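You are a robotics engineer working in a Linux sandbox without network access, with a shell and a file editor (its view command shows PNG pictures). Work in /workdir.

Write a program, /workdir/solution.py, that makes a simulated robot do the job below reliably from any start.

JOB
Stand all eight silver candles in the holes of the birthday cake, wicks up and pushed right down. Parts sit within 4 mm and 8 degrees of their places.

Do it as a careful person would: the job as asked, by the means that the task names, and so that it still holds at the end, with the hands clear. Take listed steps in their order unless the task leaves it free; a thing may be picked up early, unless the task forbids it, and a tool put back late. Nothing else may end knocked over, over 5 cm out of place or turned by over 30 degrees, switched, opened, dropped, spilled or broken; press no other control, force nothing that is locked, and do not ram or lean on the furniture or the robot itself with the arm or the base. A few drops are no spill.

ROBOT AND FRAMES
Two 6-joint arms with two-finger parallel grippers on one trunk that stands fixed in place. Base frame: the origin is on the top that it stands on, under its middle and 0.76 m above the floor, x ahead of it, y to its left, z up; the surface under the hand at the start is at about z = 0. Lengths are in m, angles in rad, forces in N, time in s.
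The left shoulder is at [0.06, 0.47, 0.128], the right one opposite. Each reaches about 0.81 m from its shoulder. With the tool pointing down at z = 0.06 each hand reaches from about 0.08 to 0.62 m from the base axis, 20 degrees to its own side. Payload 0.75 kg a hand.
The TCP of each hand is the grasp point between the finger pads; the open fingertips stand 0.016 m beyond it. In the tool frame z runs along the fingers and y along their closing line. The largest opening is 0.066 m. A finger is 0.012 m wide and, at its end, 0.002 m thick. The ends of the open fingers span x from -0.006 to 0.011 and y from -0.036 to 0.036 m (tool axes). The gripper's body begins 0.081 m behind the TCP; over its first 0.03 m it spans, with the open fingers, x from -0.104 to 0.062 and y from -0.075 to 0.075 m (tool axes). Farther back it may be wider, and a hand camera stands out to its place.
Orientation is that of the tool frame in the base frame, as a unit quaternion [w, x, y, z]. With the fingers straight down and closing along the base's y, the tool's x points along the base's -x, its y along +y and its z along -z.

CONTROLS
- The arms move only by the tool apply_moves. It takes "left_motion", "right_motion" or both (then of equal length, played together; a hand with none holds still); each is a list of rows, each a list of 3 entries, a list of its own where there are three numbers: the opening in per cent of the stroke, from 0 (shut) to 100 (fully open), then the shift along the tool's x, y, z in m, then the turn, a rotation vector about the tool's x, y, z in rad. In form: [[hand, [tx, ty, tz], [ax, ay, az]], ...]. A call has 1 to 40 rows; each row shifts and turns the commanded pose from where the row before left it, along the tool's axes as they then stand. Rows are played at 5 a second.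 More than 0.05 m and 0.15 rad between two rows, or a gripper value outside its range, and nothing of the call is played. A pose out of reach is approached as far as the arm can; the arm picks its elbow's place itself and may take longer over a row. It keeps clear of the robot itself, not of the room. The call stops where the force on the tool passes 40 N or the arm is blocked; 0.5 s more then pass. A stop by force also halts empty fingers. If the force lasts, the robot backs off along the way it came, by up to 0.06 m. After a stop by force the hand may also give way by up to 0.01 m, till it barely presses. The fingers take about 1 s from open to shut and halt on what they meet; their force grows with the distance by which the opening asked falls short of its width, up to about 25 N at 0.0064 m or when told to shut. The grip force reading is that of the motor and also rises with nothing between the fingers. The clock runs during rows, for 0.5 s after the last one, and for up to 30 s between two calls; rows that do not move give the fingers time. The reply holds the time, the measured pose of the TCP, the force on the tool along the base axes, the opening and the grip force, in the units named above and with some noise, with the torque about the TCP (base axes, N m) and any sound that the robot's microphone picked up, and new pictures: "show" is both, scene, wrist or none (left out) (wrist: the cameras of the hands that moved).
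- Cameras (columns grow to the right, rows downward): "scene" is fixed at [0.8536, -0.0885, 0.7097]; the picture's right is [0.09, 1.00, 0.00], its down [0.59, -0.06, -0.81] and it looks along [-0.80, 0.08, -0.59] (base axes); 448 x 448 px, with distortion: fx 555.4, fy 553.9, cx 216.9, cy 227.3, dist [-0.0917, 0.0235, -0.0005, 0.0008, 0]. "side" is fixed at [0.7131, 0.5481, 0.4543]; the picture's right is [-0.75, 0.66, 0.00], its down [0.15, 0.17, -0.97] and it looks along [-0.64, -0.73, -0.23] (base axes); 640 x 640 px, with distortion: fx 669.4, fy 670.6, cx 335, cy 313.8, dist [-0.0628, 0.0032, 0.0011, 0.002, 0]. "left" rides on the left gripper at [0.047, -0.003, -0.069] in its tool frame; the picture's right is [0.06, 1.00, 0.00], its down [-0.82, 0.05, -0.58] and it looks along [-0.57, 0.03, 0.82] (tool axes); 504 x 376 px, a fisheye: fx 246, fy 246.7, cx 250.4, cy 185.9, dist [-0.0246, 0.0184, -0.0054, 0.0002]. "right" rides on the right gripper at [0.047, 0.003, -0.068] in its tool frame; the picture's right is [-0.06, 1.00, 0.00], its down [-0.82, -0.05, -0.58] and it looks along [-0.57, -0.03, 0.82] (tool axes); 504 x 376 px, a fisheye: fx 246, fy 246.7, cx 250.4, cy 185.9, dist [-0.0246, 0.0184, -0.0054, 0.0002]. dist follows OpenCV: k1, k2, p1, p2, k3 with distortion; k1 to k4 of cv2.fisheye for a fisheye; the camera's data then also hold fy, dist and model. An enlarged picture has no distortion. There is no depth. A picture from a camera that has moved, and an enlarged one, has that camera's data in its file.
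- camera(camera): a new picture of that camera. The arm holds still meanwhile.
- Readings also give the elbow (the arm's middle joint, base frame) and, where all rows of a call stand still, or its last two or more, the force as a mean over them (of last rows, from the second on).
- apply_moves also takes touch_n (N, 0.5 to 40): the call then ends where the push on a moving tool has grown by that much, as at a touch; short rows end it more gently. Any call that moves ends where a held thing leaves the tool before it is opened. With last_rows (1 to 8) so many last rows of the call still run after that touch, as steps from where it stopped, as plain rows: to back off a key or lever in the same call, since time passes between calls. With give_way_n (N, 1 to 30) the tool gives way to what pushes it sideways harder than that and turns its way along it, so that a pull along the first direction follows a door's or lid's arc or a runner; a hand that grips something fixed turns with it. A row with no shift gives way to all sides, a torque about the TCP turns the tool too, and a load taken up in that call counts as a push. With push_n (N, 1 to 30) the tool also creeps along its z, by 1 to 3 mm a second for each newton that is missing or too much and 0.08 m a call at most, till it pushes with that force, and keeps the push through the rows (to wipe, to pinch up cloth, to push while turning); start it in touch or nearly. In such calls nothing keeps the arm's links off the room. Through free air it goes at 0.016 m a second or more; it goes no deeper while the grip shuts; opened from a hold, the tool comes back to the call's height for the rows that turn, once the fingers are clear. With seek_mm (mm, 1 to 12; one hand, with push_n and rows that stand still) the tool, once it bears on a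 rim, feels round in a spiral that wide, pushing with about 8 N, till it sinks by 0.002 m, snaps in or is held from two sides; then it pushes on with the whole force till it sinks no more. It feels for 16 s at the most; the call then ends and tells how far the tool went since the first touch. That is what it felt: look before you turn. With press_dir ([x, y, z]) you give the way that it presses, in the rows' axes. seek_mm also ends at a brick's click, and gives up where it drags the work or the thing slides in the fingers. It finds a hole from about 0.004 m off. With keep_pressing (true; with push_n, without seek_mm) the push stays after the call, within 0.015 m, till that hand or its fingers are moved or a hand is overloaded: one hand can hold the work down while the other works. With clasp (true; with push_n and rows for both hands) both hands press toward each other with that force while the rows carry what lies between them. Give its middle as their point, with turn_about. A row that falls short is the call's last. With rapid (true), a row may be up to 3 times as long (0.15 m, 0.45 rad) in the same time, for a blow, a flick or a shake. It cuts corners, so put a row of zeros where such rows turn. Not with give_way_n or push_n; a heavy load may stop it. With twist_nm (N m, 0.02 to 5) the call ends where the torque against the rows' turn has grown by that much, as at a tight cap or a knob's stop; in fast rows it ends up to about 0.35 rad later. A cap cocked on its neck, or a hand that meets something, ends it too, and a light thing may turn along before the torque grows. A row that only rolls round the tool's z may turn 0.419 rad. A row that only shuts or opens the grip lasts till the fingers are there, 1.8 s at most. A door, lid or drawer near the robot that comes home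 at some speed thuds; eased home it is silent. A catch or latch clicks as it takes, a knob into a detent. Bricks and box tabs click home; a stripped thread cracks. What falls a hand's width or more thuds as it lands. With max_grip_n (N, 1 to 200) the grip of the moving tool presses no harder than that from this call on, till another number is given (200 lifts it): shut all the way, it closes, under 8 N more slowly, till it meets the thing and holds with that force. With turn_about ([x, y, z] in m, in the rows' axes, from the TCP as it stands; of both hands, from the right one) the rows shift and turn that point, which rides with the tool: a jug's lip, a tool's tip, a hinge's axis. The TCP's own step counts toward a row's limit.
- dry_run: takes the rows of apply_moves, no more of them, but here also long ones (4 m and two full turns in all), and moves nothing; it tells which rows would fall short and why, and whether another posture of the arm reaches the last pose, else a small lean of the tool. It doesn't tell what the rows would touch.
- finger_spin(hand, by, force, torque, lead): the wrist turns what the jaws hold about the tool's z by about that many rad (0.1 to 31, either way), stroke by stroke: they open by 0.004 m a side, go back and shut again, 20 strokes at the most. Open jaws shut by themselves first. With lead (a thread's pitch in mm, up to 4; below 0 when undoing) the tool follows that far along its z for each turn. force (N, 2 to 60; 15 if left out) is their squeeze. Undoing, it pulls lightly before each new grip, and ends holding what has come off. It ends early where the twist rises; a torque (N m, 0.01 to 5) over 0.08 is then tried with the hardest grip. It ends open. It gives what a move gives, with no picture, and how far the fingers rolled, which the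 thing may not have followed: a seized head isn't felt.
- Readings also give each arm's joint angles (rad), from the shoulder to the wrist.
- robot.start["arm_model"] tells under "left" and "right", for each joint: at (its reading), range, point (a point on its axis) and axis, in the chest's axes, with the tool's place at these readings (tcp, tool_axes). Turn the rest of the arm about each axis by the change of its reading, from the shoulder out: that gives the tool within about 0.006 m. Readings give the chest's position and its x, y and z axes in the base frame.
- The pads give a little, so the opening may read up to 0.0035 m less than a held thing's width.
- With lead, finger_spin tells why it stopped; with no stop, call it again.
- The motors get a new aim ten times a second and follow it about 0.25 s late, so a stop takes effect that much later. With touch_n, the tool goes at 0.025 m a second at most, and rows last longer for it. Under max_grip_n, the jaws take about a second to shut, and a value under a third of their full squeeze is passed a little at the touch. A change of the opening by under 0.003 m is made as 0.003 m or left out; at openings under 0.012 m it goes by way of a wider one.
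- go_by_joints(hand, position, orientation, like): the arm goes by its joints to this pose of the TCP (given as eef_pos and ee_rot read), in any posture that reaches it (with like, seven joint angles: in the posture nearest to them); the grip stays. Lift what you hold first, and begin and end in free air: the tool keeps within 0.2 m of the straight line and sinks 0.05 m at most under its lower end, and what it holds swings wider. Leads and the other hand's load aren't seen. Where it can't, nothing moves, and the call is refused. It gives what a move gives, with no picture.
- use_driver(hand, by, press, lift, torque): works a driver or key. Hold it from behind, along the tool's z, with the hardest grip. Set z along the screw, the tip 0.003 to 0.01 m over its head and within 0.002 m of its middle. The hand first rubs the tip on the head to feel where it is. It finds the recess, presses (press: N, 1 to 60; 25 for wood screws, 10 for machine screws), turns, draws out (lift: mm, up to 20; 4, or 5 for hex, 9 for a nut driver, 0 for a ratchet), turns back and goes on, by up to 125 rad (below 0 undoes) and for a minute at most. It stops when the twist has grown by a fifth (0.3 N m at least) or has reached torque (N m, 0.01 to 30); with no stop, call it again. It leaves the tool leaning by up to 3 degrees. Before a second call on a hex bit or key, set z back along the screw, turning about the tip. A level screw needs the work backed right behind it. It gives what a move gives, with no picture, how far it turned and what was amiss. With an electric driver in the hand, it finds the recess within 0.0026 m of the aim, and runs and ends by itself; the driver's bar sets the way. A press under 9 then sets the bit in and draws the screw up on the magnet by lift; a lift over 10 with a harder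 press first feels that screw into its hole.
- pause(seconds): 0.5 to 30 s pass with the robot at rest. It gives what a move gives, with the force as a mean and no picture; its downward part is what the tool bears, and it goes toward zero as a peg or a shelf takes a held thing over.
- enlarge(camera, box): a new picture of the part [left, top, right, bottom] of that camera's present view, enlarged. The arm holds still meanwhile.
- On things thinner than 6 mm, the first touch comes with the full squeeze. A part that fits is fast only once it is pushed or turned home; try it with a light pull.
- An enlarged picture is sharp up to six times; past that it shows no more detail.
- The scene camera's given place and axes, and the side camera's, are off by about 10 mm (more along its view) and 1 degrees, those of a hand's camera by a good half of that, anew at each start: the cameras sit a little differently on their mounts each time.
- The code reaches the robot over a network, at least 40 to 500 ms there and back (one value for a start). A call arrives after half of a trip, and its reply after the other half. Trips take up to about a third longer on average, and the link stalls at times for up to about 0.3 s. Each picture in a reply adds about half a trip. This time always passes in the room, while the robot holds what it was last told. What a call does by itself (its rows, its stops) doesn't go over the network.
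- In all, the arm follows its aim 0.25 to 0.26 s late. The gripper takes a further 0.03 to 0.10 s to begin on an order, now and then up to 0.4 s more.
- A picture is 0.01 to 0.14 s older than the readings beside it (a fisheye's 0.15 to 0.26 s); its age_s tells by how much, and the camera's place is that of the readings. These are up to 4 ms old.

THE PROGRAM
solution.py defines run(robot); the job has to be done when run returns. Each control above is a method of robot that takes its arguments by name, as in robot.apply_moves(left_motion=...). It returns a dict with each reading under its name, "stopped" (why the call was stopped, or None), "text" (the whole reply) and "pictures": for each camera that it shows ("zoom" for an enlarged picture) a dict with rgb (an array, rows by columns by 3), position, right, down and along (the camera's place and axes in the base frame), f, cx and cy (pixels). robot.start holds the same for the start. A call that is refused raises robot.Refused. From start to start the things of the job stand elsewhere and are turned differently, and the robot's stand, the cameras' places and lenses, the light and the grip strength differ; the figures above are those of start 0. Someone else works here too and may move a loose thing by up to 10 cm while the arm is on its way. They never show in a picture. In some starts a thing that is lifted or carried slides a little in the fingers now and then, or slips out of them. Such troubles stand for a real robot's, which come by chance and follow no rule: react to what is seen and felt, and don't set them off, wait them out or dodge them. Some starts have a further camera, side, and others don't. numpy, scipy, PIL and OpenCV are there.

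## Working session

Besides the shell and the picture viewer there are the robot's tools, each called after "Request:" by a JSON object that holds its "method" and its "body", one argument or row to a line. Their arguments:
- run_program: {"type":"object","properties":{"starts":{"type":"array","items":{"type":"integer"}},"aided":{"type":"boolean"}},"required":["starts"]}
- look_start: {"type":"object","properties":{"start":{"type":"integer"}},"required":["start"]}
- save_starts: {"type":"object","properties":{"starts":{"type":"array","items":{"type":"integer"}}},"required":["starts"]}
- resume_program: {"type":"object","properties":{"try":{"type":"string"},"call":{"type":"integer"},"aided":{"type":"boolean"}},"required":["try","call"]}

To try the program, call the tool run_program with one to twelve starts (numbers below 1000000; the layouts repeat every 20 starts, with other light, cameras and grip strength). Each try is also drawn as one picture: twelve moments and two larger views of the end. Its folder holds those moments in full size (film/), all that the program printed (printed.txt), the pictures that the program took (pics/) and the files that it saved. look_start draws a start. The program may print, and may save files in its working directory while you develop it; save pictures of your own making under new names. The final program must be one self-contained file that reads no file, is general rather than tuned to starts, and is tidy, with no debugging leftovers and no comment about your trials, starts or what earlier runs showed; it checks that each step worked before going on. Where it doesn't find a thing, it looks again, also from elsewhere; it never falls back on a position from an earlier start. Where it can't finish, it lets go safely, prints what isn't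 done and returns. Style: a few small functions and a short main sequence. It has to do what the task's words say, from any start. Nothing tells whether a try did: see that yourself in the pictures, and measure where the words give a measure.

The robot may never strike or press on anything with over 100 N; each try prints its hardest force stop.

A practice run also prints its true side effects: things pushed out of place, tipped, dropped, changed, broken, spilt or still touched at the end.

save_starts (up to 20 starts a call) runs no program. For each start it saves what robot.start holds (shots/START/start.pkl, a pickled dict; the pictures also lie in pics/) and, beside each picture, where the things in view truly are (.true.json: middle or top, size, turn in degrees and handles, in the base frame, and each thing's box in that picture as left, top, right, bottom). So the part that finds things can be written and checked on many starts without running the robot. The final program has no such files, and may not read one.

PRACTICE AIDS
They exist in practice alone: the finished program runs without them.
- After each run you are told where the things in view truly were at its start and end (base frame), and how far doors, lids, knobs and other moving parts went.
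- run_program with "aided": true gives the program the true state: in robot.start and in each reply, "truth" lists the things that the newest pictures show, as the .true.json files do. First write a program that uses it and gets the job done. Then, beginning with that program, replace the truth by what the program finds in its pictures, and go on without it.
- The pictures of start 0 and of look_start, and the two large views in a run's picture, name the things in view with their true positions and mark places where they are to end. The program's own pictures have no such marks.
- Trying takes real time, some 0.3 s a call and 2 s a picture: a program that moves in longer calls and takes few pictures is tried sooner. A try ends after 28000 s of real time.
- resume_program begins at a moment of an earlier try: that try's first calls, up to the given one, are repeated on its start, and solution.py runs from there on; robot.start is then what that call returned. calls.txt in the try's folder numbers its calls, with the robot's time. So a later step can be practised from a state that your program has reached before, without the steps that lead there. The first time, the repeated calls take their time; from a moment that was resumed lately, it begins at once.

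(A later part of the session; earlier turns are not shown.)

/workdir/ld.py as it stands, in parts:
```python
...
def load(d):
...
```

Request:
{"method": "run_program", "body": {
  "starts": [61,62,63,64,65,66,67,68,69,70]
}}

```text
start 61: the program ran to its end; ended at 1289 s after 734 calls; force stops 0; side effects: none; picture: runs/052_start61/film.png
truly, at the start (base frame, m): silver birthday candle middle [0.179, 0.108, 0.072], turned -167.0 degrees; silver birthday candle middle [0.189, 0.067, 0.072], turned -167.0 degrees; silver birthday candle middle [0.198, 0.026, 0.072], turned -167.0 degrees; silver birthday candle middle [0.208, -0.014, 0.072], turned -167.0 degrees; silver birthday candle middle [0.218, -0.055, 0.072], turned -167.0 degrees; silver birthday candle middle [0.227, -0.096, 0.072], turned -167.0 degrees; silver birthday candle middle [0.237, -0.137, 0.072], turned -167.0 degrees; silver birthday candle middle [0.246, -0.178, 0.072], turned -167.0 degrees; pearl cake pick middle [0.496, -0.138, 0.242], turned -90.0 degrees; chocolate birthday cake middle [0.47, -0.07, 0.157], turned 0.0 degrees; pearl cake pick middle [0.496, 0.01, 0.237], turned 90.0 degrees; pearl cake pick middle [0.561, -0.066, 0.252], turned 0.0 degrees; greeting card middle [0.501, 0.52, 0.074], turned -85.0 degrees; black mobile phone middle [0.29, 0.44, 0.005], turned -80.0 degrees; phone side button middle [0.324, 0.408, 0.005], slid to -0.0 (shut 0.0, open 0.001); wooden candle block middle [0.213, -0.035, 0.016], turned -77.0 degrees
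truly, at the end (base frame, m): silver birthday candle middle [0.399, -0.106, 0.229], turned 153.0 degrees; silver birthday candle middle [0.398, -0.036, 0.229], turned 167.0 degrees; silver birthday candle middle [0.43, -0.139, 0.229], turned 175.0 degrees; silver birthday candle middle [0.431, -0.071, 0.229], turned -177.0 degrees; silver birthday candle middle [0.431, -0.003, 0.229], turned -167.0 degrees; silver birthday candle middle [0.473, -0.151, 0.229], turned -173.0 degrees; silver birthday candle middle [0.472, 0.009, 0.229], turned 178.0 degrees; silver birthday candle middle [0.521, -0.139, 0.229], turned -155.0 degrees; pearl cake pick middle [0.485, -0.137, 0.241], turned -101.0 degrees; chocolate birthday cake middle [0.47, -0.071, 0.157], turned 0.0 degrees; lighter safety slide middle [0.285, -0.28, 0.011], slid to -0.0 (shut 0.0, open 0.008); pearl cake pick middle [0.561, -0.06, 0.252], turned 12.0 degrees; red candle lighter middle [0.305, -0.304, 0.011], turned 20.0 degrees; lighter trigger middle [0.289, -0.314, 0.011], slid to -0.0 (shut 0.0, open 0.007); pearl cake pick middle [0.508, 0.009, 0.236], turned 79.0 degrees; greeting card middle [0.501, 0.52, 0.074], turned -85.0 degrees
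truly, parts that move: phone side button slides from 0 (shut) to 1 (open) mm: -0 at the start, -0 to -0 on the way, -0 at the end; lighter safety slide slides from 0 (shut) to 8 (open) mm: -0 at the start, -0 to -0 on the way, -0 at the end; lighter trigger slides from 0 (shut) to 7 (open) mm: -0 at the start, -0 to -0 on the way, -0 at the end; camera shutter button slides from 0 (shut) to 2 (open) mm: -0 at the start, -0 to -0 on the way, -0 at the end; camera power button slides from 0 (shut) to 2 (open) mm: -0 at the start, -0 to -0 on the way, -0 at the end; camera battery flap turns from 0 (shut) to 110 (open) degrees: 0 at the start, 0 to 0 on the way, 0 at the end; candle box lid turns from 0 (shut) to 170 (open) degrees: -0 at the start, -0 to -0 on the way, -0 at the end
Trouble: a candle would not go into its hole

start 62: the program ran to its end; ended at 1036 s after 570 calls; force stops 0; side effects: none; picture: runs/052_start62/film.png
truly, at the start (base frame, m): silver birthday candle middle [0.201, 0.115, 0.072], turned -170.0 degrees; silver birthday candle middle [0.208, 0.073, 0.072], turned -170.0 degrees; silver birthday candle middle [0.216, 0.032, 0.072], turned -170.0 degrees; silver birthday candle middle [0.223, -0.01, 0.072], turned -170.0 degrees; silver birthday candle middle [0.23, -0.051, 0.072], turned -170.0 degrees; silver birthday candle middle [0.237, -0.092, 0.072], turned -170.0 degrees; silver birthday candle middle [0.244, -0.134, 0.072], turned -170.0 degrees; silver birthday candle middle [0.251, -0.175, 0.072], turned -170.0 degrees; pearl cake pick middle [0.496, -0.138, 0.242], turned -90.0 degrees; chocolate birthday cake middle [0.47, -0.07, 0.157], turned 0.0 degrees; pearl cake pick middle [0.561,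 -0.066, 0.252], turned 0.0 degrees; pearl cake pick middle [0.496, 0.01, 0.237], turned 90.0 degrees; greeting card middle [0.501, 0.52, 0.074], turned -85.0 degrees; black mobile phone middle [0.29, 0.44, 0.005], turned -80.0 degrees; phone side button middle [0.324, 0.408, 0.005], slid to -0.0 (shut 0.0, open 0.001); glass cake stand middle [0.47, -0.07, 0.053], turned 180.0 degrees
truly, at the end (base frame, m): silver birthday candle middle [0.398, -0.105, 0.229], turned 112.0 degrees; silver birthday candle middle [0.397, -0.036, 0.229], turned 160.0 degrees; silver birthday candle middle [0.429, -0.139, 0.229], turned 169.0 degrees; silver birthday candle middle [0.429, -0.071, 0.229], turned -176.0 degrees; silver birthday candle middle [0.43, -0.003, 0.229], turned -179.0 degrees; silver birthday candle middle [0.472, -0.151, 0.229], turned -168.0 degrees; silver birthday candle middle [0.472, 0.009, 0.229], turned 173.0 degrees; silver birthday candle middle [0.52, -0.139, 0.229], turned -167.0 degrees; pearl cake pick middle [0.484, -0.137, 0.241], turned -102.0 degrees; chocolate birthday cake middle [0.47, -0.071, 0.157], turned 0.0 degrees; lighter safety slide middle [0.285, -0.28, 0.011], slid to -0.0 (shut 0.0, open 0.008); pearl cake pick middle [0.56, -0.074, 0.252], turned -12.0 degrees; red candle lighter middle [0.305, -0.304, 0.011], turned 20.0 degrees; lighter trigger middle [0.289, -0.314, 0.011], slid to -0.0 (shut 0.0, open 0.007); phone side button middle [0.324, 0.408, 0.005], slid to -0.0 (shut 0.0, open 0.001); greeting card middle [0.501, 0.52, 0.074], turned -85.0 degrees
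truly, parts that move: phone side button slides from 0 (shut) to 1 (open) mm: -0 at the start, -0 to -0 on the way, -0 at the end; lighter trigger slides from 0 (shut) to 7 (open) mm: -0 at the start, -0 to -0 on the way, -0 at the end; camera shutter button slides from 0 (shut) to 2 (open) mm: -0 at the start, -0 to -0 on the way, -0 at the end; camera power button slides from 0 (shut) to 2 (open) mm: -0 at the start, -0 to -0 on the way, -0 at the end; lighter safety slide slides from 0 (shut) to 8 (open) mm: -0 at the start, -0 to -0 on the way, -0 at the end; blue flip cap turns from 0 (shut) to 170 (open) degrees: 170 at the start, 170 to 170 on the way, 170 at the end; camera battery flap turns from 0 (shut) to 110 (open) degrees: 0 at the start, 0 to 0 on the way, 0 at the end; candle box lid turns from 0 (shut) to 170 (open) degrees: -0 at the start, -0 to -0 on the way, -0 at the end

start 63: the program ran to its end; ended at 984 s after 577 calls; force stops 0; side effects: none; picture: runs/052_start63/film.png
truly, at the start (base frame, m): silver birthday candle middle [0.235, 0.159, 0.072], turned -179.0 degrees; silver birthday candle middle [0.236, 0.117, 0.072], turned -179.0 degrees; silver birthday candle middle [0.236, 0.075, 0.072], turned -179.0 degrees; silver birthday candle middle [0.237, 0.033, 0.072], turned -179.0 degrees; silver birthday candle middle [0.238, -0.009, 0.072], turned -179.0 degrees; silver birthday candle middle [0.238, -0.051, 0.072], turned -179.0 degrees; silver birthday candle middle [0.239, -0.093, 0.072], turned -179.0 degrees; silver birthday candle middle [0.24, -0.135, 0.072], turned -179.0 degrees; blue flip cap middle [0.172, -0.621, 0.197], turned to 170.0 degrees (shut 0.0, open 170.0); pearl cake pick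 middle [0.496, 0.011, 0.237], turned 90.0 degrees; camera power button middle [0.242, -0.448, 0.06], slid to -0.0 (shut 0.0, open 0.002); camera shutter button middle [0.218, -0.441, 0.06], slid to -0.0 (shut 0.0, open 0.002); blue shaker lid middle [0.124, -0.629, 0.179], turned 180.0 degrees; black compact camera middle [0.25, -0.45, 0.03], turned -15.0 degrees; camera battery flap middle [0.2, -0.437, 0.029], turned to 0.0 degrees (shut 0.0, open 110.0); camera wrist strap middle [0.359, -0.472, 0.002]
truly, at the end (base frame, m): silver birthday candle middle [0.398, -0.106, 0.229], turned 142.0 degrees; silver birthday candle middle [0.398, -0.035, 0.229], turned 151.0 degrees; silver birthday candle middle [0.43, -0.138, 0.229], turned 153.0 degrees; silver birthday candle middle [0.43, -0.07, 0.229], turned 168.0 degrees; silver birthday candle middle [0.43, -0.003, 0.229], turned 177.0 degrees; silver birthday candle middle [0.472, -0.151, 0.229], turned 176.0 degrees; silver birthday candle middle [0.472, 0.01, 0.229], turned 175.0 degrees; silver birthday candle middle [0.52, -0.138, 0.229], turned -178.0 degrees; pearl cake pick middle [0.507, -0.137, 0.241], turned -79.0 degrees; chocolate birthday cake middle [0.47, -0.07, 0.157], turned 0.0 degrees; lighter safety slide middle [0.285, -0.28, 0.011], slid to -0.0 (shut 0.0, open 0.008); pearl cake pick middle [0.484, 0.009, 0.236], turned 101.0 degrees; red candle lighter middle [0.305, -0.304, 0.011], turned 20.0 degrees; pearl cake pick middle [0.561, -0.066, 0.252], turned 1.0 degrees; lighter trigger middle [0.29, -0.313, 0.011], slid to -0.0 (shut 0.0, open 0.007); greeting card middle [0.501, 0.52, 0.074], turned -85.0 degrees
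truly, parts that move: blue flip cap turns from 0 (shut) to 170 (open) degrees: 170 at the start, 170 to 170 on the way, 170 at the end; camera power button slides from 0 (shut) to 2 (open) mm: -0 at the start, -0 to -0 on the way, -0 at the end; camera shutter button slides from 0 (shut) to 2 (open) mm: -0 at the start, -0 to -0 on the way, -0 at the end; camera battery flap turns from 0 (shut) to 110 (open) degrees: 0 at the start, 0 to 0 on the way, 0 at the end; lighter safety slide slides from 0 (shut) to 8 (open) mm: -0 at the start, -0 to -0 on the way, -0 at the end; lighter trigger slides from 0 (shut) to 7 (open) mm: -0 at the start, -0 to -0 on the way, -0 at the end; phone side button slides from 0 (shut) to 1 (open) mm: -0 at the start, -0 to -0 on the way, -0 at the end; candle box lid turns from 0 (shut) to 170 (open) degrees: -0 at the start, -0 to -0 on the way, -0 at the end

start 64: the program ran to its end; ended at 1130 s after 581 calls; force stops 0; side effects: none; picture: runs/052_start64/film.png
truly, at the start (base frame, m): silver birthday candle middle [0.246, 0.092, 0.072], turned 172.0 degrees; silver birthday candle middle [0.24, 0.051, 0.072], turned 172.0 degrees; silver birthday candle middle [0.233, 0.009, 0.072], turned 172.0 degrees; silver birthday candle middle [0.227, -0.032, 0.072], turned 172.0 degrees; silver birthday candle middle [0.221, -0.074, 0.072], turned 172.0 degrees; silver birthday candle middle [0.215, -0.116, 0.072], turned 172.0 degrees; silver birthday candle middle [0.209, -0.157, 0.072], turned 172.0 degrees; silver birthday candle middle [0.202, -0.199, 0.072], turned 172.0 degrees; pearl cake pick middle [0.496, -0.238, 0.242], turned -90.0 degrees; chocolate birthday cake middle [0.47, -0.17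, 0.157], turned 0.0 degrees; pearl cake pick middle [0.496, -0.09, 0.237], turned 90.0 degrees; pearl cake pick middle [0.561, -0.166, 0.252], turned 0.0 degrees; greeting card middle [0.501, 0.42, 0.074], turned -85.0 degrees; glass cake stand middle [0.47, -0.17, 0.053], turned 180.0 degrees; black mobile phone middle [0.29, 0.34, 0.005], turned -80.0 degrees; lighter safety slide middle [0.285, -0.38, 0.011], slid to -0.0 (shut 0.0, open 0.008)
truly, at the end (base frame, m): silver birthday candle middle [0.397, -0.206, 0.229], turned 146.0 degrees; silver birthday candle middle [0.397, -0.135, 0.229], turned 152.0 degrees; silver birthday candle middle [0.43, -0.239, 0.229], turned 154.0 degrees; silver birthday candle middle [0.429, -0.171, 0.229], turned 169.0 degrees; silver birthday candle middle [0.429, -0.103, 0.229], turned 178.0 degrees; silver birthday candle middle [0.471, -0.251, 0.229], turned 160.0 degrees; silver birthday candle middle [0.47, -0.091, 0.229], turned -174.0 degrees; silver birthday candle middle [0.519, -0.239, 0.229], turned -172.0 degrees; pearl cake pick middle [0.507, -0.237, 0.241], turned -78.0 degrees; pearl cake pick middle [0.483, -0.091, 0.236], turned 102.0 degrees; chocolate birthday cake middle [0.469, -0.17, 0.157], turned 0.0 degrees; pearl cake pick middle [0.56, -0.173, 0.252], turned -11.0 degrees; greeting card middle [0.501, 0.42, 0.074], turned -85.0 degrees; glass cake stand middle [0.47, -0.17, 0.053], turned -180.0 degrees; black mobile phone middle [0.29, 0.34, 0.005], turned -80.0 degrees; lighter safety slide middle [0.285, -0.38, 0.011], slid to -0.0 (shut 0.0, open 0.008)
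truly, parts that move: lighter safety slide slides from 0 (shut) to 8 (open) mm: -0 at the start, -0 to -0 on the way, -0 at the end; phone side button slides from 0 (shut) to 1 (open) mm: -0 at the start, -0 to -0 on the way, -0 at the end; candle box lid turns from 0 (shut) to 170 (open) degrees: -0 at the start, -0 to -0 on the way, -0 at the end; lighter trigger slides from 0 (shut) to 7 (open) mm: -0 at the start, -0 to -0 on the way, -0 at the end; camera shutter button slides from 0 (shut) to 2 (open) mm: -0 at the start, -0 to -0 on the way, -0 at the end; camera power button slides from 0 (shut) to 2 (open) mm: -0 at the start, -0 to -0 on the way, -0 at the end

start 65: the program ran to its end; ended at 1329 s after 650 calls; force stops 0; side effects: none; picture: runs/052_start65/film.png
truly, at the start (base frame, m): silver birthday candle middle [0.137, 0.081, 0.072], turned -161.0 degrees; silver birthday candle middle [0.151, 0.042, 0.072], turned -161.0 degrees; silver birthday candle middle [0.165, 0.002, 0.072], turned -161.0 degrees; silver birthday candle middle [0.179, -0.037, 0.072], turned -161.0 degrees; silver birthday candle middle [0.193, -0.077, 0.072], turned -161.0 degrees; silver birthday candle middle [0.207, -0.117, 0.072], turned -161.0 degrees; silver birthday candle middle [0.221, -0.156, 0.072], turned -161.0 degrees; silver birthday candle middle [0.235, -0.196, 0.072], turned -161.0 degrees; pearl cake pick middle [0.496, -0.138, 0.242], turned -90.0 degrees; chocolate birthday cake middle [0.47, -0.07, 0.157], turned 0.0 degrees; pearl cake pick middle [0.561, -0.066, 0.252], turned 0.0 degrees; pearl cake pick middle [0.496, 0.01, 0.237], turned 90.0 degrees; greeting card middle [0.501, 0.52, 0.074], turned -85.0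 degrees; black mobile phone middle [0.29, 0.44, 0.005], turned -80.0 degrees; phone side button middle [0.324, 0.408, 0.005], slid to -0.0 (shut 0.0, open 0.001); lighter safety slide middle [0.285, -0.28, 0.011], slid to -0.0 (shut 0.0, open 0.008)
truly, at the end (base frame, m): silver birthday candle middle [0.396, -0.107, 0.229], turned 76.0 degrees; silver birthday candle middle [0.398, -0.036, 0.229], turned 96.0 degrees; silver birthday candle middle [0.429, -0.139, 0.229], turned 171.0 degrees; silver birthday candle middle [0.429, -0.07, 0.229], turned -177.0 degrees; silver birthday candle middle [0.429, -0.003, 0.229], turned -174.0 degrees; silver birthday candle middle [0.471, -0.151, 0.229], turned -170.0 degrees; silver birthday candle middle [0.471, 0.01, 0.229], turned -174.0 degrees; silver birthday candle middle [0.519, -0.139, 0.229], turned 166.0 degrees; pearl cake pick middle [0.507, -0.137, 0.241], turned -78.0 degrees; chocolate birthday cake middle [0.469, -0.071, 0.157], turned 0.0 degrees; lighter safety slide middle [0.285, -0.28, 0.011], slid to -0.0 (shut 0.0, open 0.008); red candle lighter middle [0.305, -0.304, 0.011], turned 20.0 degrees; pearl cake pick middle [0.56, -0.073, 0.252], turned -11.0 degrees; lighter trigger middle [0.289, -0.314, 0.011], slid to -0.0 (shut 0.0, open 0.007); greeting card middle [0.501, 0.52, 0.074], turned -85.0 degrees; black mobile phone middle [0.29, 0.44, 0.005], turned -80.0 degrees
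truly, parts that move: phone side button slides from 0 (shut) to 1 (open) mm: -0 at the start, -0 to -0 on the way, -0 at the end; lighter safety slide slides from 0 (shut) to 8 (open) mm: -0 at the start, -0 to -0 on the way, -0 at the end; lighter trigger slides from 0 (shut) to 7 (open) mm: -0 at the start, -0 to -0 on the way, -0 at the end; camera shutter button slides from 0 (shut) to 2 (open) mm: -0 at the start, -0 to -0 on the way, -0 at the end; camera power button slides from 0 (shut) to 2 (open) mm: -0 at the start, -0 to -0 on the way, -0 at the end; camera battery flap turns from 0 (shut) to 110 (open) degrees: 0 at the start, 0 to 0 on the way, 0 at the end; candle box lid turns from 0 (shut) to 170 (open) degrees: -0 at the start, -0 to -0 on the way, -0 at the end

start 66: the program ran to its end; ended at 1049 s after 590 calls; force stops 0; side effects: none; picture: runs/052_start66/film.png
truly, at the start (base frame, m): silver birthday candle middle [0.219, 0.155, 0.072], turned -176.0 degrees; silver birthday candle middle [0.222, 0.113, 0.072], turned -176.0 degrees; silver birthday candle middle [0.225, 0.071, 0.072], turned -176.0 degrees; silver birthday candle middle [0.229, 0.029, 0.072], turned -176.0 degrees; silver birthday candle middle [0.232, -0.013, 0.072], turned -176.0 degrees; silver birthday candle middle [0.235, -0.055, 0.072], turned -176.0 degrees; silver birthday candle middle [0.239, -0.097, 0.072], turned -176.0 degrees; silver birthday candle middle [0.242, -0.139, 0.072], turned -176.0 degrees; pearl cake pick middle [0.496, -0.138, 0.242], turned -90.0 degrees; pearl cake pick middle [0.496, 0.01, 0.237], turned 90.0 degrees; chocolate birthday cake middle [0.47, -0.07, 0.157], turned 0.0 degrees; pearl cake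 pick middle [0.561, -0.066, 0.252], turned 0.0 degrees; glass cake stand middle [0.47, -0.07, 0.053], turned 180.0 degrees; wooden candle block middle [0.23, 0.008, 0.016], turned -86.0 degrees; lighter safety slide middle [0.285, -0.28, 0.011], slid to -0.0 (shut 0.0, open 0.008); red candle lighter middle [0.305, -0.304, 0.011], turned 20.0 degrees
truly, at the end (base frame, m): silver birthday candle middle [0.395, -0.104, 0.229], turned 180.0 degrees; silver birthday candle middle [0.398, -0.035, 0.229], turned 153.0 degrees; silver birthday candle middle [0.43, -0.138, 0.229], turned 154.0 degrees; silver birthday candle middle [0.43, -0.071, 0.229], turned 161.0 degrees; silver birthday candle middle [0.429, -0.003, 0.229], turned 152.0 degrees; silver birthday candle middle [0.472, -0.151, 0.229], turned 177.0 degrees; silver birthday candle middle [0.471, 0.009, 0.229], turned -177.0 degrees; silver birthday candle middle [0.52, -0.138, 0.229], turned -163.0 degrees; pearl cake pick middle [0.507, -0.137, 0.241], turned -78.0 degrees; chocolate birthday cake middle [0.47, -0.07, 0.157], turned 0.0 degrees; lighter safety slide middle [0.285, -0.28, 0.011], slid to -0.0 (shut 0.0, open 0.008); red candle lighter middle [0.305, -0.304, 0.011], turned 20.0 degrees; lighter trigger middle [0.289, -0.314, 0.011], slid to -0.0 (shut 0.0, open 0.007); pearl cake pick middle [0.56, -0.073, 0.252], turned -11.0 degrees; greeting card middle [0.501, 0.52, 0.074], turned -85.0 degrees; phone side button middle [0.324, 0.408, 0.005], slid to -0.0 (shut 0.0, open 0.001)
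truly, parts that move: lighter safety slide slides from 0 (shut) to 8 (open) mm: -0 at the start, -0 to -0 on the way, -0 at the end; phone side button slides from 0 (shut) to 1 (open) mm: -0 at the start, -0 to -0 on the way, -0 at the end; lighter trigger slides from 0 (shut) to 7 (open) mm: -0 at the start, -0 to -0 on the way, -0 at the end; camera battery flap turns from 0 (shut) to 110 (open) degrees: 0 at the start, 0 to 0 on the way, 0 at the end; camera shutter button slides from 0 (shut) to 2 (open) mm: -0 at the start, -0 to -0 on the way, -0 at the end; camera power button slides from 0 (shut) to 2 (open) mm: -0 at the start, -0 to -0 on the way, -0 at the end; blue flip cap turns from 0 (shut) to 170 (open) degrees: 170 at the start, 170 to 170 on the way, 170 at the end; candle box lid turns from 0 (shut) to 170 (open) degrees: -0 at the start, -0 to -0 on the way, -0 at the end

start 67: the program ran to its end; ended at 968 s after 578 calls; force stops 0; side effects: none; picture: runs/052_start67/film.png
truly, at the start (base frame, m): silver birthday candle middle [0.24, 0.099, 0.072], turned 170.0 degrees; silver birthday candle middle [0.233, 0.058, 0.072], turned 170.0 degrees; silver birthday candle middle [0.225, 0.017, 0.072], turned 170.0 degrees; silver birthday candle middle [0.218, -0.025, 0.072], turned 170.0 degrees; silver birthday candle middle [0.21, -0.066, 0.072], turned 170.0 degrees; silver birthday candle middle [0.203, -0.107, 0.072], turned 170.0 degrees; silver birthday candle middle [0.195, -0.148, 0.072], turned 170.0 degrees; silver birthday candle middle [0.188, -0.19, 0.072], turned 170.0 degrees; pearl cake pick middle [0.496, -0.138, 0.242], turned -90.0 degrees; chocolate birthday cake middle [0.47, -0.07,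 0.157], turned 0.0 degrees; pearl cake pick middle [0.561, -0.066, 0.252], turned 0.0 degrees; pearl cake pick middle [0.496, 0.01, 0.237], turned 90.0 degrees; greeting card middle [0.501, 0.52, 0.074], turned -85.0 degrees; black mobile phone middle [0.29, 0.44, 0.005], turned -80.0 degrees; phone side button middle [0.324, 0.408, 0.005], slid to -0.0 (shut 0.0, open 0.001); glass cake stand middle [0.47, -0.07, 0.053], turned 180.0 degrees
truly, at the end (base frame, m): silver birthday candle middle [0.398, -0.105, 0.229], turned 148.0 degrees; silver birthday candle middle [0.398, -0.035, 0.229], turned 151.0 degrees; silver birthday candle middle [0.43, -0.139, 0.229], turned 155.0 degrees; silver birthday candle middle [0.43, -0.07, 0.229], turned 155.0 degrees; silver birthday candle middle [0.43, -0.002, 0.229], turned -163.0 degrees; silver birthday candle middle [0.472, -0.151, 0.229], turned 160.0 degrees; silver birthday candle middle [0.472, 0.009, 0.229], turned 167.0 degrees; silver birthday candle middle [0.519, -0.138, 0.229], turned 145.0 degrees; pearl cake pick middle [0.507, -0.137, 0.241], turned -78.0 degrees; chocolate birthday cake middle [0.47, -0.07, 0.157], turned 0.0 degrees; lighter safety slide middle [0.285, -0.28, 0.011], slid to -0.0 (shut 0.0, open 0.008); pearl cake pick middle [0.483, 0.009, 0.236], turned 102.0 degrees; red candle lighter middle [0.305, -0.304, 0.011], turned 20.0 degrees; lighter trigger middle [0.289, -0.314, 0.011], slid to -0.0 (shut 0.0, open 0.007); pearl cake pick middle [0.56, -0.059, 0.252], turned 11.0 degrees; greeting card middle [0.501, 0.52, 0.074], turned -85.0 degrees
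truly, parts that move: phone side button slides from 0 (shut) to 1 (open) mm: -0 at the start, -0 to -0 on the way, -0 at the end; lighter safety slide slides from 0 (shut) to 8 (open) mm: -0 at the start, -0 to -0 on the way, -0 at the end; lighter trigger slides from 0 (shut) to 7 (open) mm: -0 at the start, -0 to -0 on the way, -0 at the end; camera shutter button slides from 0 (shut) to 2 (open) mm: -0 at the start, -0 to -0 on the way, -0 at the end; camera power button slides from 0 (shut) to 2 (open) mm: -0 at the start, -0 to -0 on the way, -0 at the end; camera battery flap turns from 0 (shut) to 110 (open) degrees: 0 at the start, 0 to 0 on the way, 0 at the end; blue flip cap turns from 0 (shut) to 170 (open) degrees: 170 at the start, 170 to 170 on the way, 170 at the end; candle box lid turns from 0 (shut) to 170 (open) degrees: -0 at the start, -0 to -0 on the way, -0 at the end

start 68: the program ran to its end; ended at 1127 s after 591 calls; force stops 0; side effects: none; picture: runs/052_start68/film.png
truly, at the start (base frame, m): silver birthday candle middle [0.251, 0.133, 0.072], turned 166.0 degrees; silver birthday candle middle [0.241, 0.092, 0.072], turned 166.0 degrees; silver birthday candle middle [0.231, 0.051, 0.072], turned 166.0 degrees; silver birthday candle middle [0.221, 0.01, 0.072], turned 166.0 degrees; silver birthday candle middle [0.211, -0.03, 0.072], turned 166.0 degrees; silver birthday candle middle [0.201, -0.071, 0.072], turned 166.0 degrees; silver birthday candle middle [0.191, -0.112, 0.072], turned 166.0 degrees; silver birthday candle middle [0.181, -0.153, 0.072], turned 166.0 degrees; blue flip cap middle [0.172, -0.621, 0.197], turned to 170.0 degrees (shut 0.0, open 170.0); pearl cake pick middle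 [0.496, 0.011, 0.237], turned 90.0 degrees; camera power button middle [0.242, -0.448, 0.06], slid to -0.0 (shut 0.0, open 0.002); blue shaker lid middle [0.124, -0.629, 0.179], turned 180.0 degrees; camera shutter button middle [0.218, -0.441, 0.06], slid to -0.0 (shut 0.0, open 0.002); black compact camera middle [0.25, -0.45, 0.03], turned -15.0 degrees; camera battery flap middle [0.2, -0.437, 0.029], turned to 0.0 degrees (shut 0.0, open 110.0); camera wrist strap middle [0.359, -0.472, 0.002]
truly, at the end (base frame, m): silver birthday candle middle [0.398, -0.106, 0.229], turned 160.0 degrees; silver birthday candle middle [0.398, -0.036, 0.229], turned 149.0 degrees; silver birthday candle middle [0.429, -0.139, 0.229], turned 162.0 degrees; silver birthday candle middle [0.43, -0.071, 0.229], turned 145.0 degrees; silver birthday candle middle [0.43, -0.003, 0.229], turned 152.0 degrees; silver birthday candle middle [0.472, -0.151, 0.229], turned 148.0 degrees; silver birthday candle middle [0.471, 0.009, 0.229], turned -176.0 degrees; silver birthday candle middle [0.52, -0.138, 0.229], turned 128.0 degrees; pearl cake pick middle [0.484, -0.137, 0.241], turned -102.0 degrees; chocolate birthday cake middle [0.47, -0.071, 0.157], turned 0.0 degrees; lighter safety slide middle [0.285, -0.28, 0.011], slid to -0.0 (shut 0.0, open 0.008); red candle lighter middle [0.305, -0.304, 0.011], turned 20.0 degrees; lighter trigger middle [0.29, -0.313, 0.011], slid to -0.0 (shut 0.0, open 0.007); greeting card middle [0.501, 0.52, 0.074], turned -85.0 degrees; pearl cake pick middle [0.56, -0.073, 0.252], turned -11.0 degrees; black mobile phone middle [0.29, 0.44, 0.005], turned -80.0 degrees
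truly, parts that move: blue flip cap turns from 0 (shut) to 170 (open) degrees: 170 at the start, 170 to 170 on the way, 170 at the end; camera power button slides from 0 (shut) to 2 (open) mm: -0 at the start, -0 to -0 on the way, -0 at the end; camera shutter button slides from 0 (shut) to 2 (open) mm: -0 at the start, -0 to -0 on the way, -0 at the end; camera battery flap turns from 0 (shut) to 110 (open) degrees: 0 at the start, 0 to 0 on the way, 0 at the end; lighter safety slide slides from 0 (shut) to 8 (open) mm: -0 at the start, -0 to -0 on the way, -0 at the end; lighter trigger slides from 0 (shut) to 7 (open) mm: -0 at the start, -0 to -0 on the way, -0 at the end; phone side button slides from 0 (shut) to 1 (open) mm: -0 at the start, -0 to -0 on the way, -0 at the end; candle box lid turns from 0 (shut) to 170 (open) degrees: -0 at the start, -0 to -0 on the way, -0 at the end

start 69: the program ran to its end; ended at 1123 s after 615 calls; force stops 0; side effects: none; picture: runs/052_start69/film.png
truly, at the start (base frame, m): silver birthday candle middle [0.216, 0.06, 0.072], turned 167.0 degrees; silver birthday candle middle [0.207, 0.019, 0.072], turned 167.0 degrees; silver birthday candle middle [0.198, -0.022, 0.072], turned 167.0 degrees; silver birthday candle middle [0.188, -0.063, 0.072], turned 167.0 degrees; silver birthday candle middle [0.179, -0.104, 0.072], turned 167.0 degrees; silver birthday candle middle [0.17, -0.144, 0.072], turned 167.0 degrees; silver birthday candle middle [0.16, -0.185, 0.072], turned 167.0 degrees; silver birthday candle middle [0.151, -0.226, 0.072], turned 167.0 degrees; pearl cake pick middle [0.496, -0.188, 0.242], turned -90.0 degrees; greeting card middle [0.501, 0.47, 0.074],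 turned -85.0 degrees; black mobile phone middle [0.29, 0.39, 0.005], turned -80.0 degrees; chocolate birthday cake middle [0.47, -0.12, 0.157], turned 0.0 degrees; phone side button middle [0.324, 0.358, 0.005], slid to -0.0 (shut 0.0, open 0.001); pearl cake pick middle [0.561, -0.116, 0.252], turned 0.0 degrees; pearl cake pick middle [0.496, -0.04, 0.237], turned 90.0 degrees; lighter safety slide middle [0.285, -0.33, 0.011], slid to -0.0 (shut 0.0, open 0.008)
truly, at the end (base frame, m): silver birthday candle middle [0.397, -0.156, 0.229], turned 147.0 degrees; silver birthday candle middle [0.397, -0.086, 0.229], turned 152.0 degrees; silver birthday candle middle [0.43, -0.189, 0.229], turned 152.0 degrees; silver birthday candle middle [0.43, -0.121, 0.229], turned 161.0 degrees; silver birthday candle middle [0.429, -0.053, 0.229], turned 162.0 degrees; silver birthday candle middle [0.471, -0.201, 0.229], turned 159.0 degrees; silver birthday candle middle [0.471, -0.042, 0.229], turned 154.0 degrees; silver birthday candle middle [0.52, -0.189, 0.229], turned 133.0 degrees; pearl cake pick middle [0.507, -0.187, 0.241], turned -78.0 degrees; chocolate birthday cake middle [0.469, -0.121, 0.157], turned 0.0 degrees; pearl cake pick middle [0.507, -0.041, 0.236], turned 79.0 degrees; pearl cake pick middle [0.56, -0.113, 0.252], turned 6.0 degrees; greeting card middle [0.501, 0.47, 0.074], turned -85.0 degrees; lighter safety slide middle [0.285, -0.33, 0.011], slid to -0.0 (shut 0.0, open 0.008); glass cake stand middle [0.47, -0.12, 0.053], turned 180.0 degrees; black mobile phone middle [0.29, 0.39, 0.005], turned -80.0 degrees
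truly, parts that move: phone side button slides from 0 (shut) to 1 (open) mm: -0 at the start, -0 to -0 on the way, -0 at the end; lighter safety slide slides from 0 (shut) to 8 (open) mm: -0 at the start, -0 to -0 on the way, -0 at the end; lighter trigger slides from 0 (shut) to 7 (open) mm: -0 at the start, -0 to -0 on the way, -0 at the end; camera shutter button slides from 0 (shut) to 2 (open) mm: -0 at the start, -0 to -0 on the way, -0 at the end; camera power button slides from 0 (shut) to 2 (open) mm: -0 at the start, -0 to -0 on the way, -0 at the end; camera battery flap turns from 0 (shut) to 110 (open) degrees: 0 at the start, 0 to 0 on the way, 0 at the end; candle box lid turns from 0 (shut) to 170 (open) degrees: -0 at the start, -0 to -0 on the way, -0 at the end

start 70: the program ran to its end; ended at 992 s after 567 calls; force stops 0; side effects: none; picture: runs/052_start70/film.png
truly, at the start (base frame, m): silver birthday candle middle [0.236, 0.16, 0.072], turned 175.0 degrees; silver birthday candle middle [0.233, 0.118, 0.072], turned 175.0 degrees; silver birthday candle middle [0.229, 0.076, 0.072], turned 175.0 degrees; silver birthday candle middle [0.226, 0.035, 0.072], turned 175.0 degrees; silver birthday candle middle [0.222, -0.007, 0.072], turned 175.0 degrees; silver birthday candle middle [0.219, -0.049, 0.072], turned 175.0 degrees; silver birthday candle middle [0.215, -0.091, 0.072], turned 175.0 degrees; silver birthday candle middle [0.211, -0.133, 0.072], turned 175.0 degrees; blue flip cap middle [0.172, -0.621, 0.197], turned to 170.0 degrees (shut 0.0, open 170.0); camera power button middle [0.242, -0.448, 0.06], slid to -0.0 (shut 0.0, open 0.002); pearl cake pick middle [0.496, 0.011, 0.237], turned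 90.0 degrees; camera shutter button middle [0.218, -0.441, 0.06], slid to -0.0 (shut 0.0, open 0.002); blue shaker lid middle [0.124, -0.629, 0.179], turned 180.0 degrees; black compact camera middle [0.25, -0.45, 0.03], turned -15.0 degrees; camera battery flap middle [0.2, -0.437, 0.029], turned to 0.0 degrees (shut 0.0, open 110.0); camera wrist strap middle [0.359, -0.472, 0.002]
truly, at the end (base frame, m): silver birthday candle middle [0.398, -0.105, 0.229], turned 142.0 degrees; silver birthday candle middle [0.397, -0.036, 0.229], turned 147.0 degrees; silver birthday candle middle [0.43, -0.138, 0.229], turned 148.0 degrees; silver birthday candle middle [0.429, -0.07, 0.229], turned 154.0 degrees; silver birthday candle middle [0.429, -0.003, 0.229], turned 175.0 degrees; silver birthday candle middle [0.471, -0.15, 0.229], turned 174.0 degrees; silver birthday candle middle [0.471, 0.009, 0.229], turned 173.0 degrees; silver birthday candle middle [0.519, -0.139, 0.229], turned 150.0 degrees; pearl cake pick middle [0.507, -0.137, 0.241], turned -79.0 degrees; chocolate birthday cake middle [0.47, -0.07, 0.157], turned 0.0 degrees; lighter safety slide middle [0.285, -0.28, 0.011], slid to -0.0 (shut 0.0, open 0.008); red candle lighter middle [0.305, -0.304, 0.011], turned 20.0 degrees; lighter trigger middle [0.29, -0.313, 0.011], slid to -0.0 (shut 0.0, open 0.007); pearl cake pick middle [0.56, -0.073, 0.252], turned -11.0 degrees; greeting card middle [0.501, 0.52, 0.074], turned -85.0 degrees; camera shutter button middle [0.218, -0.441, 0.06], slid to -0.0 (shut 0.0, open 0.002)
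truly, parts that move: blue flip cap turns from 0 (shut) to 170 (open) degrees: 170 at the start, 170 to 170 on the way, 170 at the end; camera power button slides from 0 (shut) to 2 (open) mm: -0 at the start, -0 to -0 on the way, -0 at the end; camera shutter button slides from 0 (shut) to 2 (open) mm: -0 at the start, -0 to -0 on the way, -0 at the end; camera battery flap turns from 0 (shut) to 110 (open) degrees: 0 at the start, 0 to 0 on the way, 0 at the end; lighter safety slide slides from 0 (shut) to 8 (open) mm: -0 at the start, -0 to -0 on the way, -0 at the end; lighter trigger slides from 0 (shut) to 7 (open) mm: -0 at the start, -0 to -0 on the way, -0 at the end; phone side button slides from 0 (shut) to 1 (open) mm: -0 at the start, -0 to -0 on the way, -0 at the end; candle box lid turns from 0 (shut) to 170 (open) degrees: -0 at the start, -0 to -0 on the way, -0 at the end
```

```bash
cd /workdir && cmp solution.py final_v1.py && echo same; for d in runs/052_start*; do echo $d: $(cat $d/printed.txt | tr '\n' '|'); done; ls runs/052_start61 runs/052_start61/film; ls runs/052_start61/pics | wc -l; head -5 runs/052_start61/calls.txt
```

```text
same
runs/052_start61: Trouble: a candle would not go into its hole|
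runs/052_start62:
runs/052_start63:
runs/052_start64:
runs/052_start65:
runs/052_start66:
runs/052_start67:
runs/052_start68:
runs/052_start69:
runs/052_start70:
runs/052_start61:
calls.txt
film
film.png
pics
printed.txt
solution.py

runs/052_start61/film:
00_0s.png
01_50s.png
02_102s.png
03_143s.png
04_219s.png
05_311s.png
06_432s.png
07_607s.png
08_839s.png
09_984s.png
10_1151s.png
11_1289s.png
534
1 0.8 s go_by_joints
2 1.8 s go_by_joints
3 6.1 s apply_moves
4 7.2 s apply_moves
5 15.1 s apply_moves
```

View /workdir/runs/052_start61/film.png

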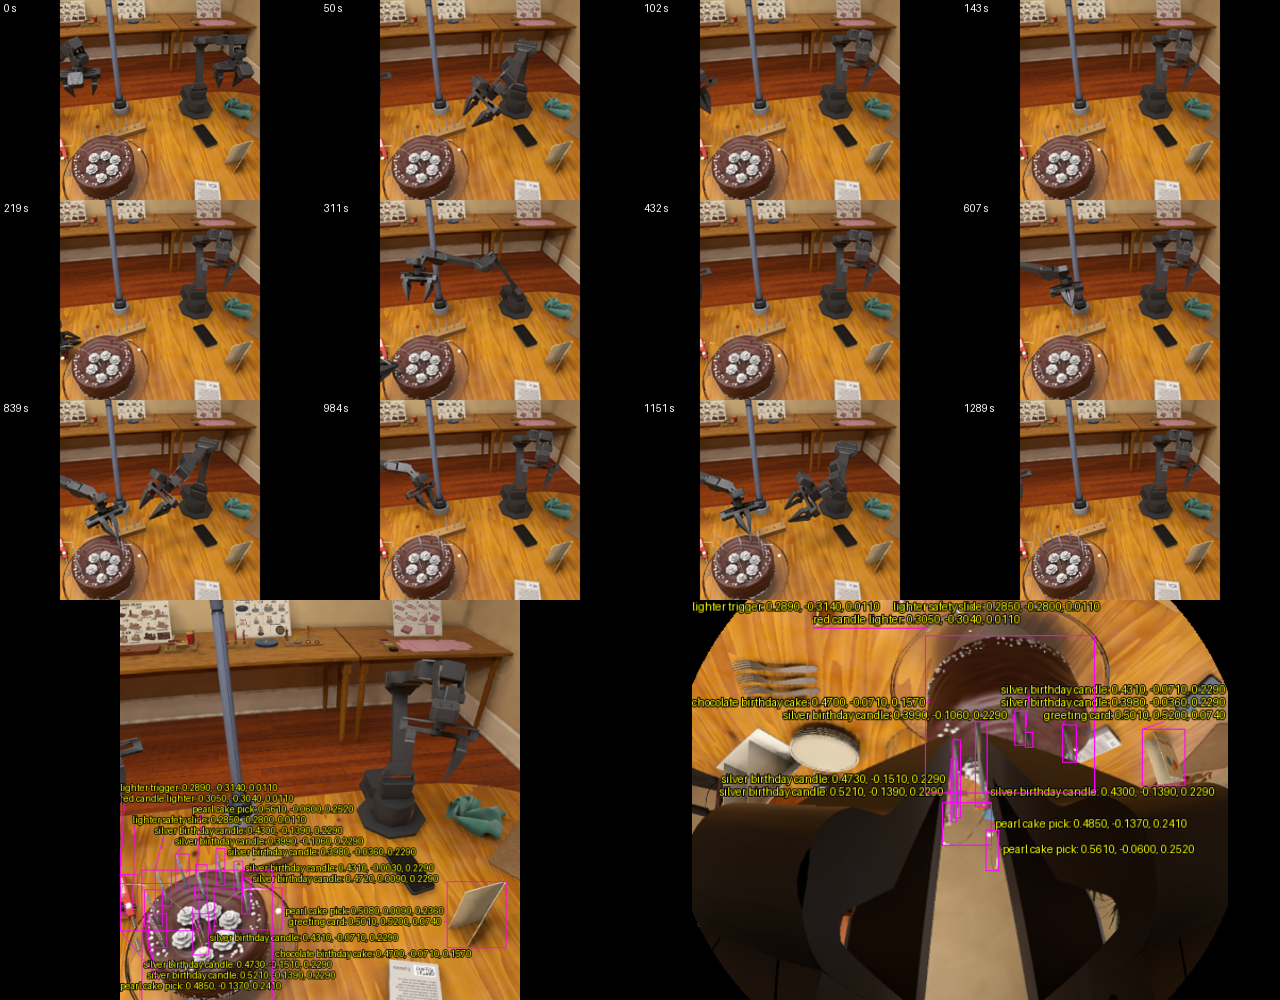

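```bash
cd /workdir && ls runs/052_start61/pics | tail -12; cat > t46.py <<'EOF'
import glob,cv2,numpy as np,re
ims=[]
for d in sorted(glob.glob('runs/052_start*')):
    L=[l.split() for l in open(d+'/calls.txt')]
    names=[l[3] for l in L]
    print(d,len(L),{n:names.count(n) for n in sorted(set(names))})
    z=sorted(glob.glob(d+'/pics/*zoom*.png'),key=lambda p:int(re.findall(r'(\d+)_',p.split('/')[-1])[0]))[-1]
    im=cv2.resize(cv2.imread(z),(300,300),interpolation=cv2.INTER_AREA); cv2.putText(im,d[-2:],(4,20),0,0.7,(0,255,255),2); ims.append(im)
cv2.imwrite('viz/last_zoom_052.png',np.vstack([np.hstack(ims[:5]),np.hstack(ims[5:])]))
print(cv2.imread('runs/052_start61/film/11_1289s.png').shape)
EOF
python t46.py
```

```text
770_right.json
770_right.png
771_zoom.json
771_zoom.png
774_zoom.json
774_zoom.png
777_zoom.json
777_zoom.png
781_right.json
781_right.png
782_zoom.json
782_zoom.png
runs/052_start61 734 {'apply_moves': 342, 'camera': 81, 'enlarge': 182, 'go_by_joints': 2, 'pause': 127}
runs/052_start62 570 {'apply_moves': 266, 'camera': 65, 'enlarge': 140, 'go_by_joints': 2, 'pause': 97}
runs/052_start63 577 {'apply_moves': 273, 'camera': 65, 'enlarge': 140, 'go_by_joints': 2, 'pause': 97}
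runs/052_start64 581 {'apply_moves': 277, 'camera': 65, 'enlarge': 140, 'go_by_joints': 2, 'pause': 97}
runs/052_start65 650 {'apply_moves': 292, 'camera': 74, 'enlarge': 167, 'go_by_joints': 2, 'pause': 115}
runs/052_start66 590 {'apply_moves': 271, 'camera': 70, 'enlarge': 145, 'go_by_joints': 2, 'pause': 102}
runs/052_start67 578 {'apply_moves': 274, 'camera': 65, 'enlarge': 140, 'go_by_joints': 2, 'pause': 97}
runs/052_start68 591 {'apply_moves': 269, 'camera': 68, 'enlarge': 149, 'go_by_joints': 2, 'pause': 103}
runs/052_start69 615 {'apply_moves': 289, 'camera': 68, 'enlarge': 151, 'go_by_joints': 2, 'pause': 105}
runs/052_start70 567 {'apply_moves': 263, 'camera': 65, 'enlarge': 140, 'go_by_joints': 2, 'pause': 97}
(400, 640, 3)
```

View /workdir/viz/last_zoom_052.png

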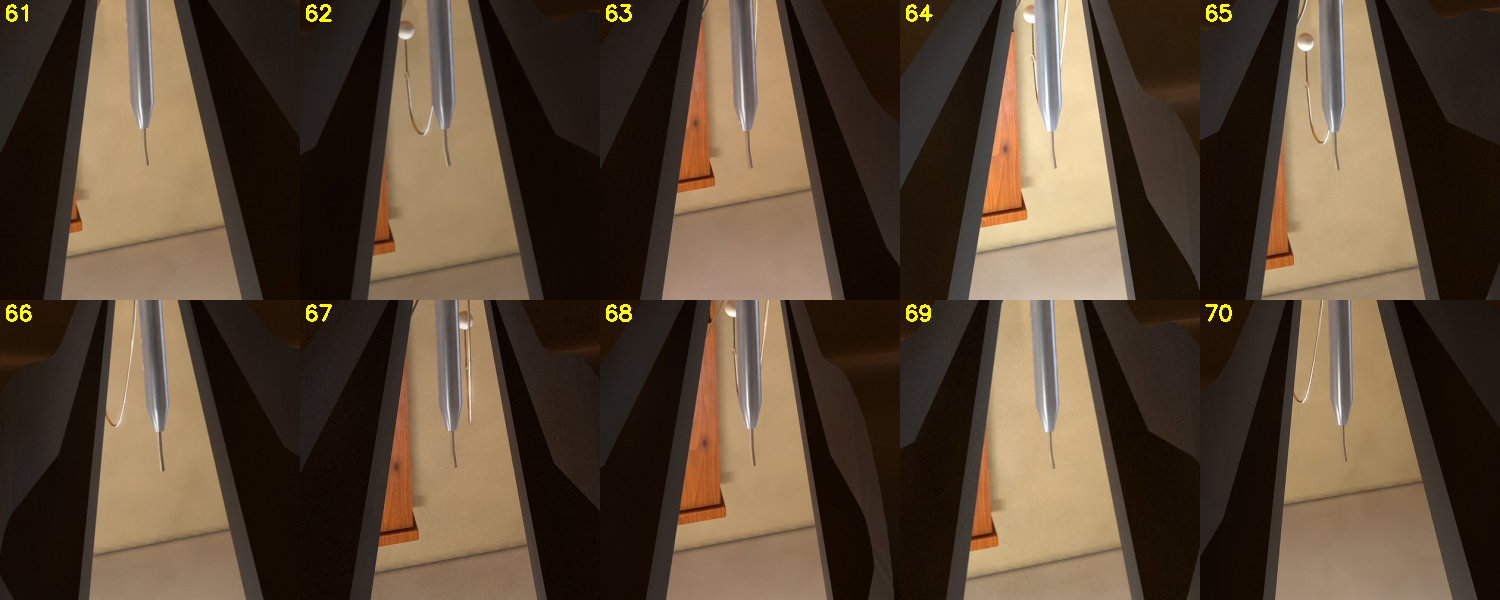

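```bash
cd /workdir && cat runs/052_start61/pics/782_zoom.json | head -c 600; echo; cat > t47.py <<'EOF'
import glob,json,re,sys,numpy as np
for s in sys.argv[1:]:
    d='runs/052_start%s'%s
    P=sorted(glob.glob(d+'/pics/*.json'),key=lambda p:int(p.split('/')[-1].split('_')[0]))
    seq=[]
    for p in P:
        n,k=p.split('/')[-1][:-5].split('_')[:2]; j=json.load(open(p))
        if k in('scene','side'): continue
        seq.append((int(n),k,np.array(j['position'])))
    # an inspection = zoom(left), zoom(left), right, zoom(right)
    out=[];i=0
    while i<len(seq)-3:
        a=seq[i:i+4]
        if [x[1] for x in a]==['zoom','zoom','right','zoom'] and np.linalg.norm(a[0][2]-a[1][2])<0.003 and np.linalg.norm(a[1][2]-a[2][2])>0.05 and a[0][2][1]>a[2][2][1]:
            out.append((a[1][0],a[3][0],a[2][2])); i+=4
        else: i+=1
    print(s,len(out),'inspections')
    g=[[out[0]]]
    for o in out[1:]:
        if o[0]-g[-1][-1][0]>26: g.append([])
        g[-1].append(o)
    for x in g: print('  ',len(x),[o[0] for o in x],x[0][2].round(3))
EOF
python t47.py 61 65 66 68 69 70
```

```text
{"position": [0.2807, -0.1289, 0.243], "right": [-0.1942, 0.968, 0.1591], "down": [0.0248, -0.1573, 0.9873], "along": [0.9807, 0.1958, 0.0065], "f": 746.7, "cx": 197.9, "cy": -18.6, "age_s": 0.201}
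61 44 inspections
   12 [128, 138, 149, 166, 177, 189, 203, 213, 229, 237, 247, 266] [ 0.55  -0.23   0.243]
   4 [303, 312, 323, 333] [ 0.547 -0.225  0.247]
   4 [374, 383, 394, 402] [ 0.375 -0.002  0.241]
   4 [437, 446, 456, 466] [ 0.373 -0.178  0.24 ]
   4 [500, 509, 521, 529] [ 0.333 -0.039  0.244]
   4 [563, 573, 583, 592] [ 0.33  -0.092  0.245]
   4 [627, 637, 648, 656] [ 0.326 -0.161  0.244]
   4 [689, 698, 710, 718] [ 0.295 -0.06   0.248]
   4 [750, 759, 769, 777] [ 0.295 -0.127  0.245]
65 41 inspections
   4 [128, 138, 149, 157] [ 0.555 -0.222  0.23 ]
   13 [200, 210, 220, 229, 238, 249, 257, 266, 277, 285, 294, 305, 313] [ 0.381 -0.016  0.25 ]
   4 [347, 356, 369, 377] [ 0.388 -0.187  0.246]
   4 [411, 420, 431, 441] [ 0.348 -0.04   0.242]
   4 [477, 486, 497, 505] [ 0.342 -0.097  0.248]
   4 [538, 547, 558, 567] [ 0.342 -0.165  0.248]
   4 [603, 612, 623, 631] [ 0.306 -0.06   0.248]
   4 [666, 675, 685, 693] [ 0.311 -0.132  0.248]
66 32 inspections
   4 [155, 164, 174, 183] [ 0.548 -0.235  0.246]
   4 [222, 231, 242, 250] [ 0.386 -0.016  0.246]
   4 [284, 293, 303, 313] [ 0.389 -0.188  0.244]
   4 [347, 356, 367, 377] [ 0.35  -0.043  0.246]
   4 [410, 420, 431, 439] [ 0.343 -0.098  0.246]
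   4 [473, 482, 493, 502] [ 0.342 -0.167  0.25 ]
   4 [536, 545, 556, 564] [ 0.31  -0.064  0.249]
   4 [601, 610, 620, 630] [ 0.312 -0.131  0.248]
68 35 inspections
   4 [129, 139, 149, 160] [ 0.561 -0.239  0.244]
   4 [199, 208, 219, 227] [ 0.396 -0.03   0.241]
   4 [261, 270, 282, 293] [ 0.398 -0.198  0.245]
   4 [326, 336, 346, 356] [ 0.357 -0.055  0.244]
   4 [390, 400, 411, 419] [ 0.35  -0.106  0.245]
   7 [452, 461, 471, 480, 489, 500, 508] [ 0.349 -0.177  0.245]
   4 [543, 552, 562, 570] [ 0.316 -0.075  0.244]
   4 [603, 612, 623, 631] [ 0.316 -0.143  0.244]
69 35 inspections
   4 [134, 143, 163, 172] [ 0.561 -0.276  0.241]
   7 [216, 225, 236, 251, 261, 271, 279] [ 0.385 -0.073  0.249]
   4 [315, 324, 335, 343] [ 0.377 -0.22   0.245]
   4 [380, 390, 400, 408] [ 0.346 -0.099  0.244]
   4 [445, 454, 465, 473] [ 0.342 -0.151  0.242]
   4 [507, 516, 526, 534] [ 0.34  -0.218  0.246]
   4 [567, 576, 586, 595] [ 0.307 -0.118  0.246]
   4 [630, 639, 649, 657] [ 0.305 -0.184  0.246]
70 32 inspections
   4 [132, 141, 152, 161] [ 0.55  -0.212  0.22 ]
   4 [202, 211, 224, 232] [ 0.38  -0.007  0.25 ]
   4 [268, 277, 287, 299] [ 0.386 -0.177  0.25 ]
   4 [333, 343, 353, 361] [ 0.342 -0.033  0.252]
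   4 [394, 403, 415, 423] [ 0.341 -0.085  0.254]
   4 [456, 465, 476, 484] [ 0.339 -0.155  0.256]
   4 [517, 526, 536, 544] [ 0.308 -0.054  0.254]
   4 [578, 587, 597, 605] [ 0.312 -0.122  0.255]
```

```bash
cd /workdir && cat > t48.py <<'EOF'
import glob,cv2,numpy as np
def get(s,n):
    p=glob.glob('runs/052_start%s/pics/%d_*.png'%(s,n))[0]; im=cv2.imread(p); im=(255*(im/255.)**0.7).astype(np.uint8)
    im=cv2.resize(im[::-1,::-1].copy(),(250,250),interpolation=cv2.INTER_AREA); cv2.putText(im,'%s/%d'%(s,n),(4,16),0,0.5,(0,255,255),1); return im
import re
def nxt(s,n):
    L=sorted(int(p.split('/')[-1].split('_')[0]) for p in glob.glob('runs/052_start%s/pics/*_zoom.png'%s)); return L[L.index(n)+1]
rows=[]
for s,ns in(('61',[149,189,229,266,323,394]),('65',[220,249,277,305,369,431])):
    rows+= [np.hstack([get(s,n) for n in ns]),np.hstack([get(s,nxt(s,n)) for n in ns])]
cv2.imwrite('viz/miss_052.png',np.vstack(rows))
EOF
python t48.py
```

```text
(no output)
```

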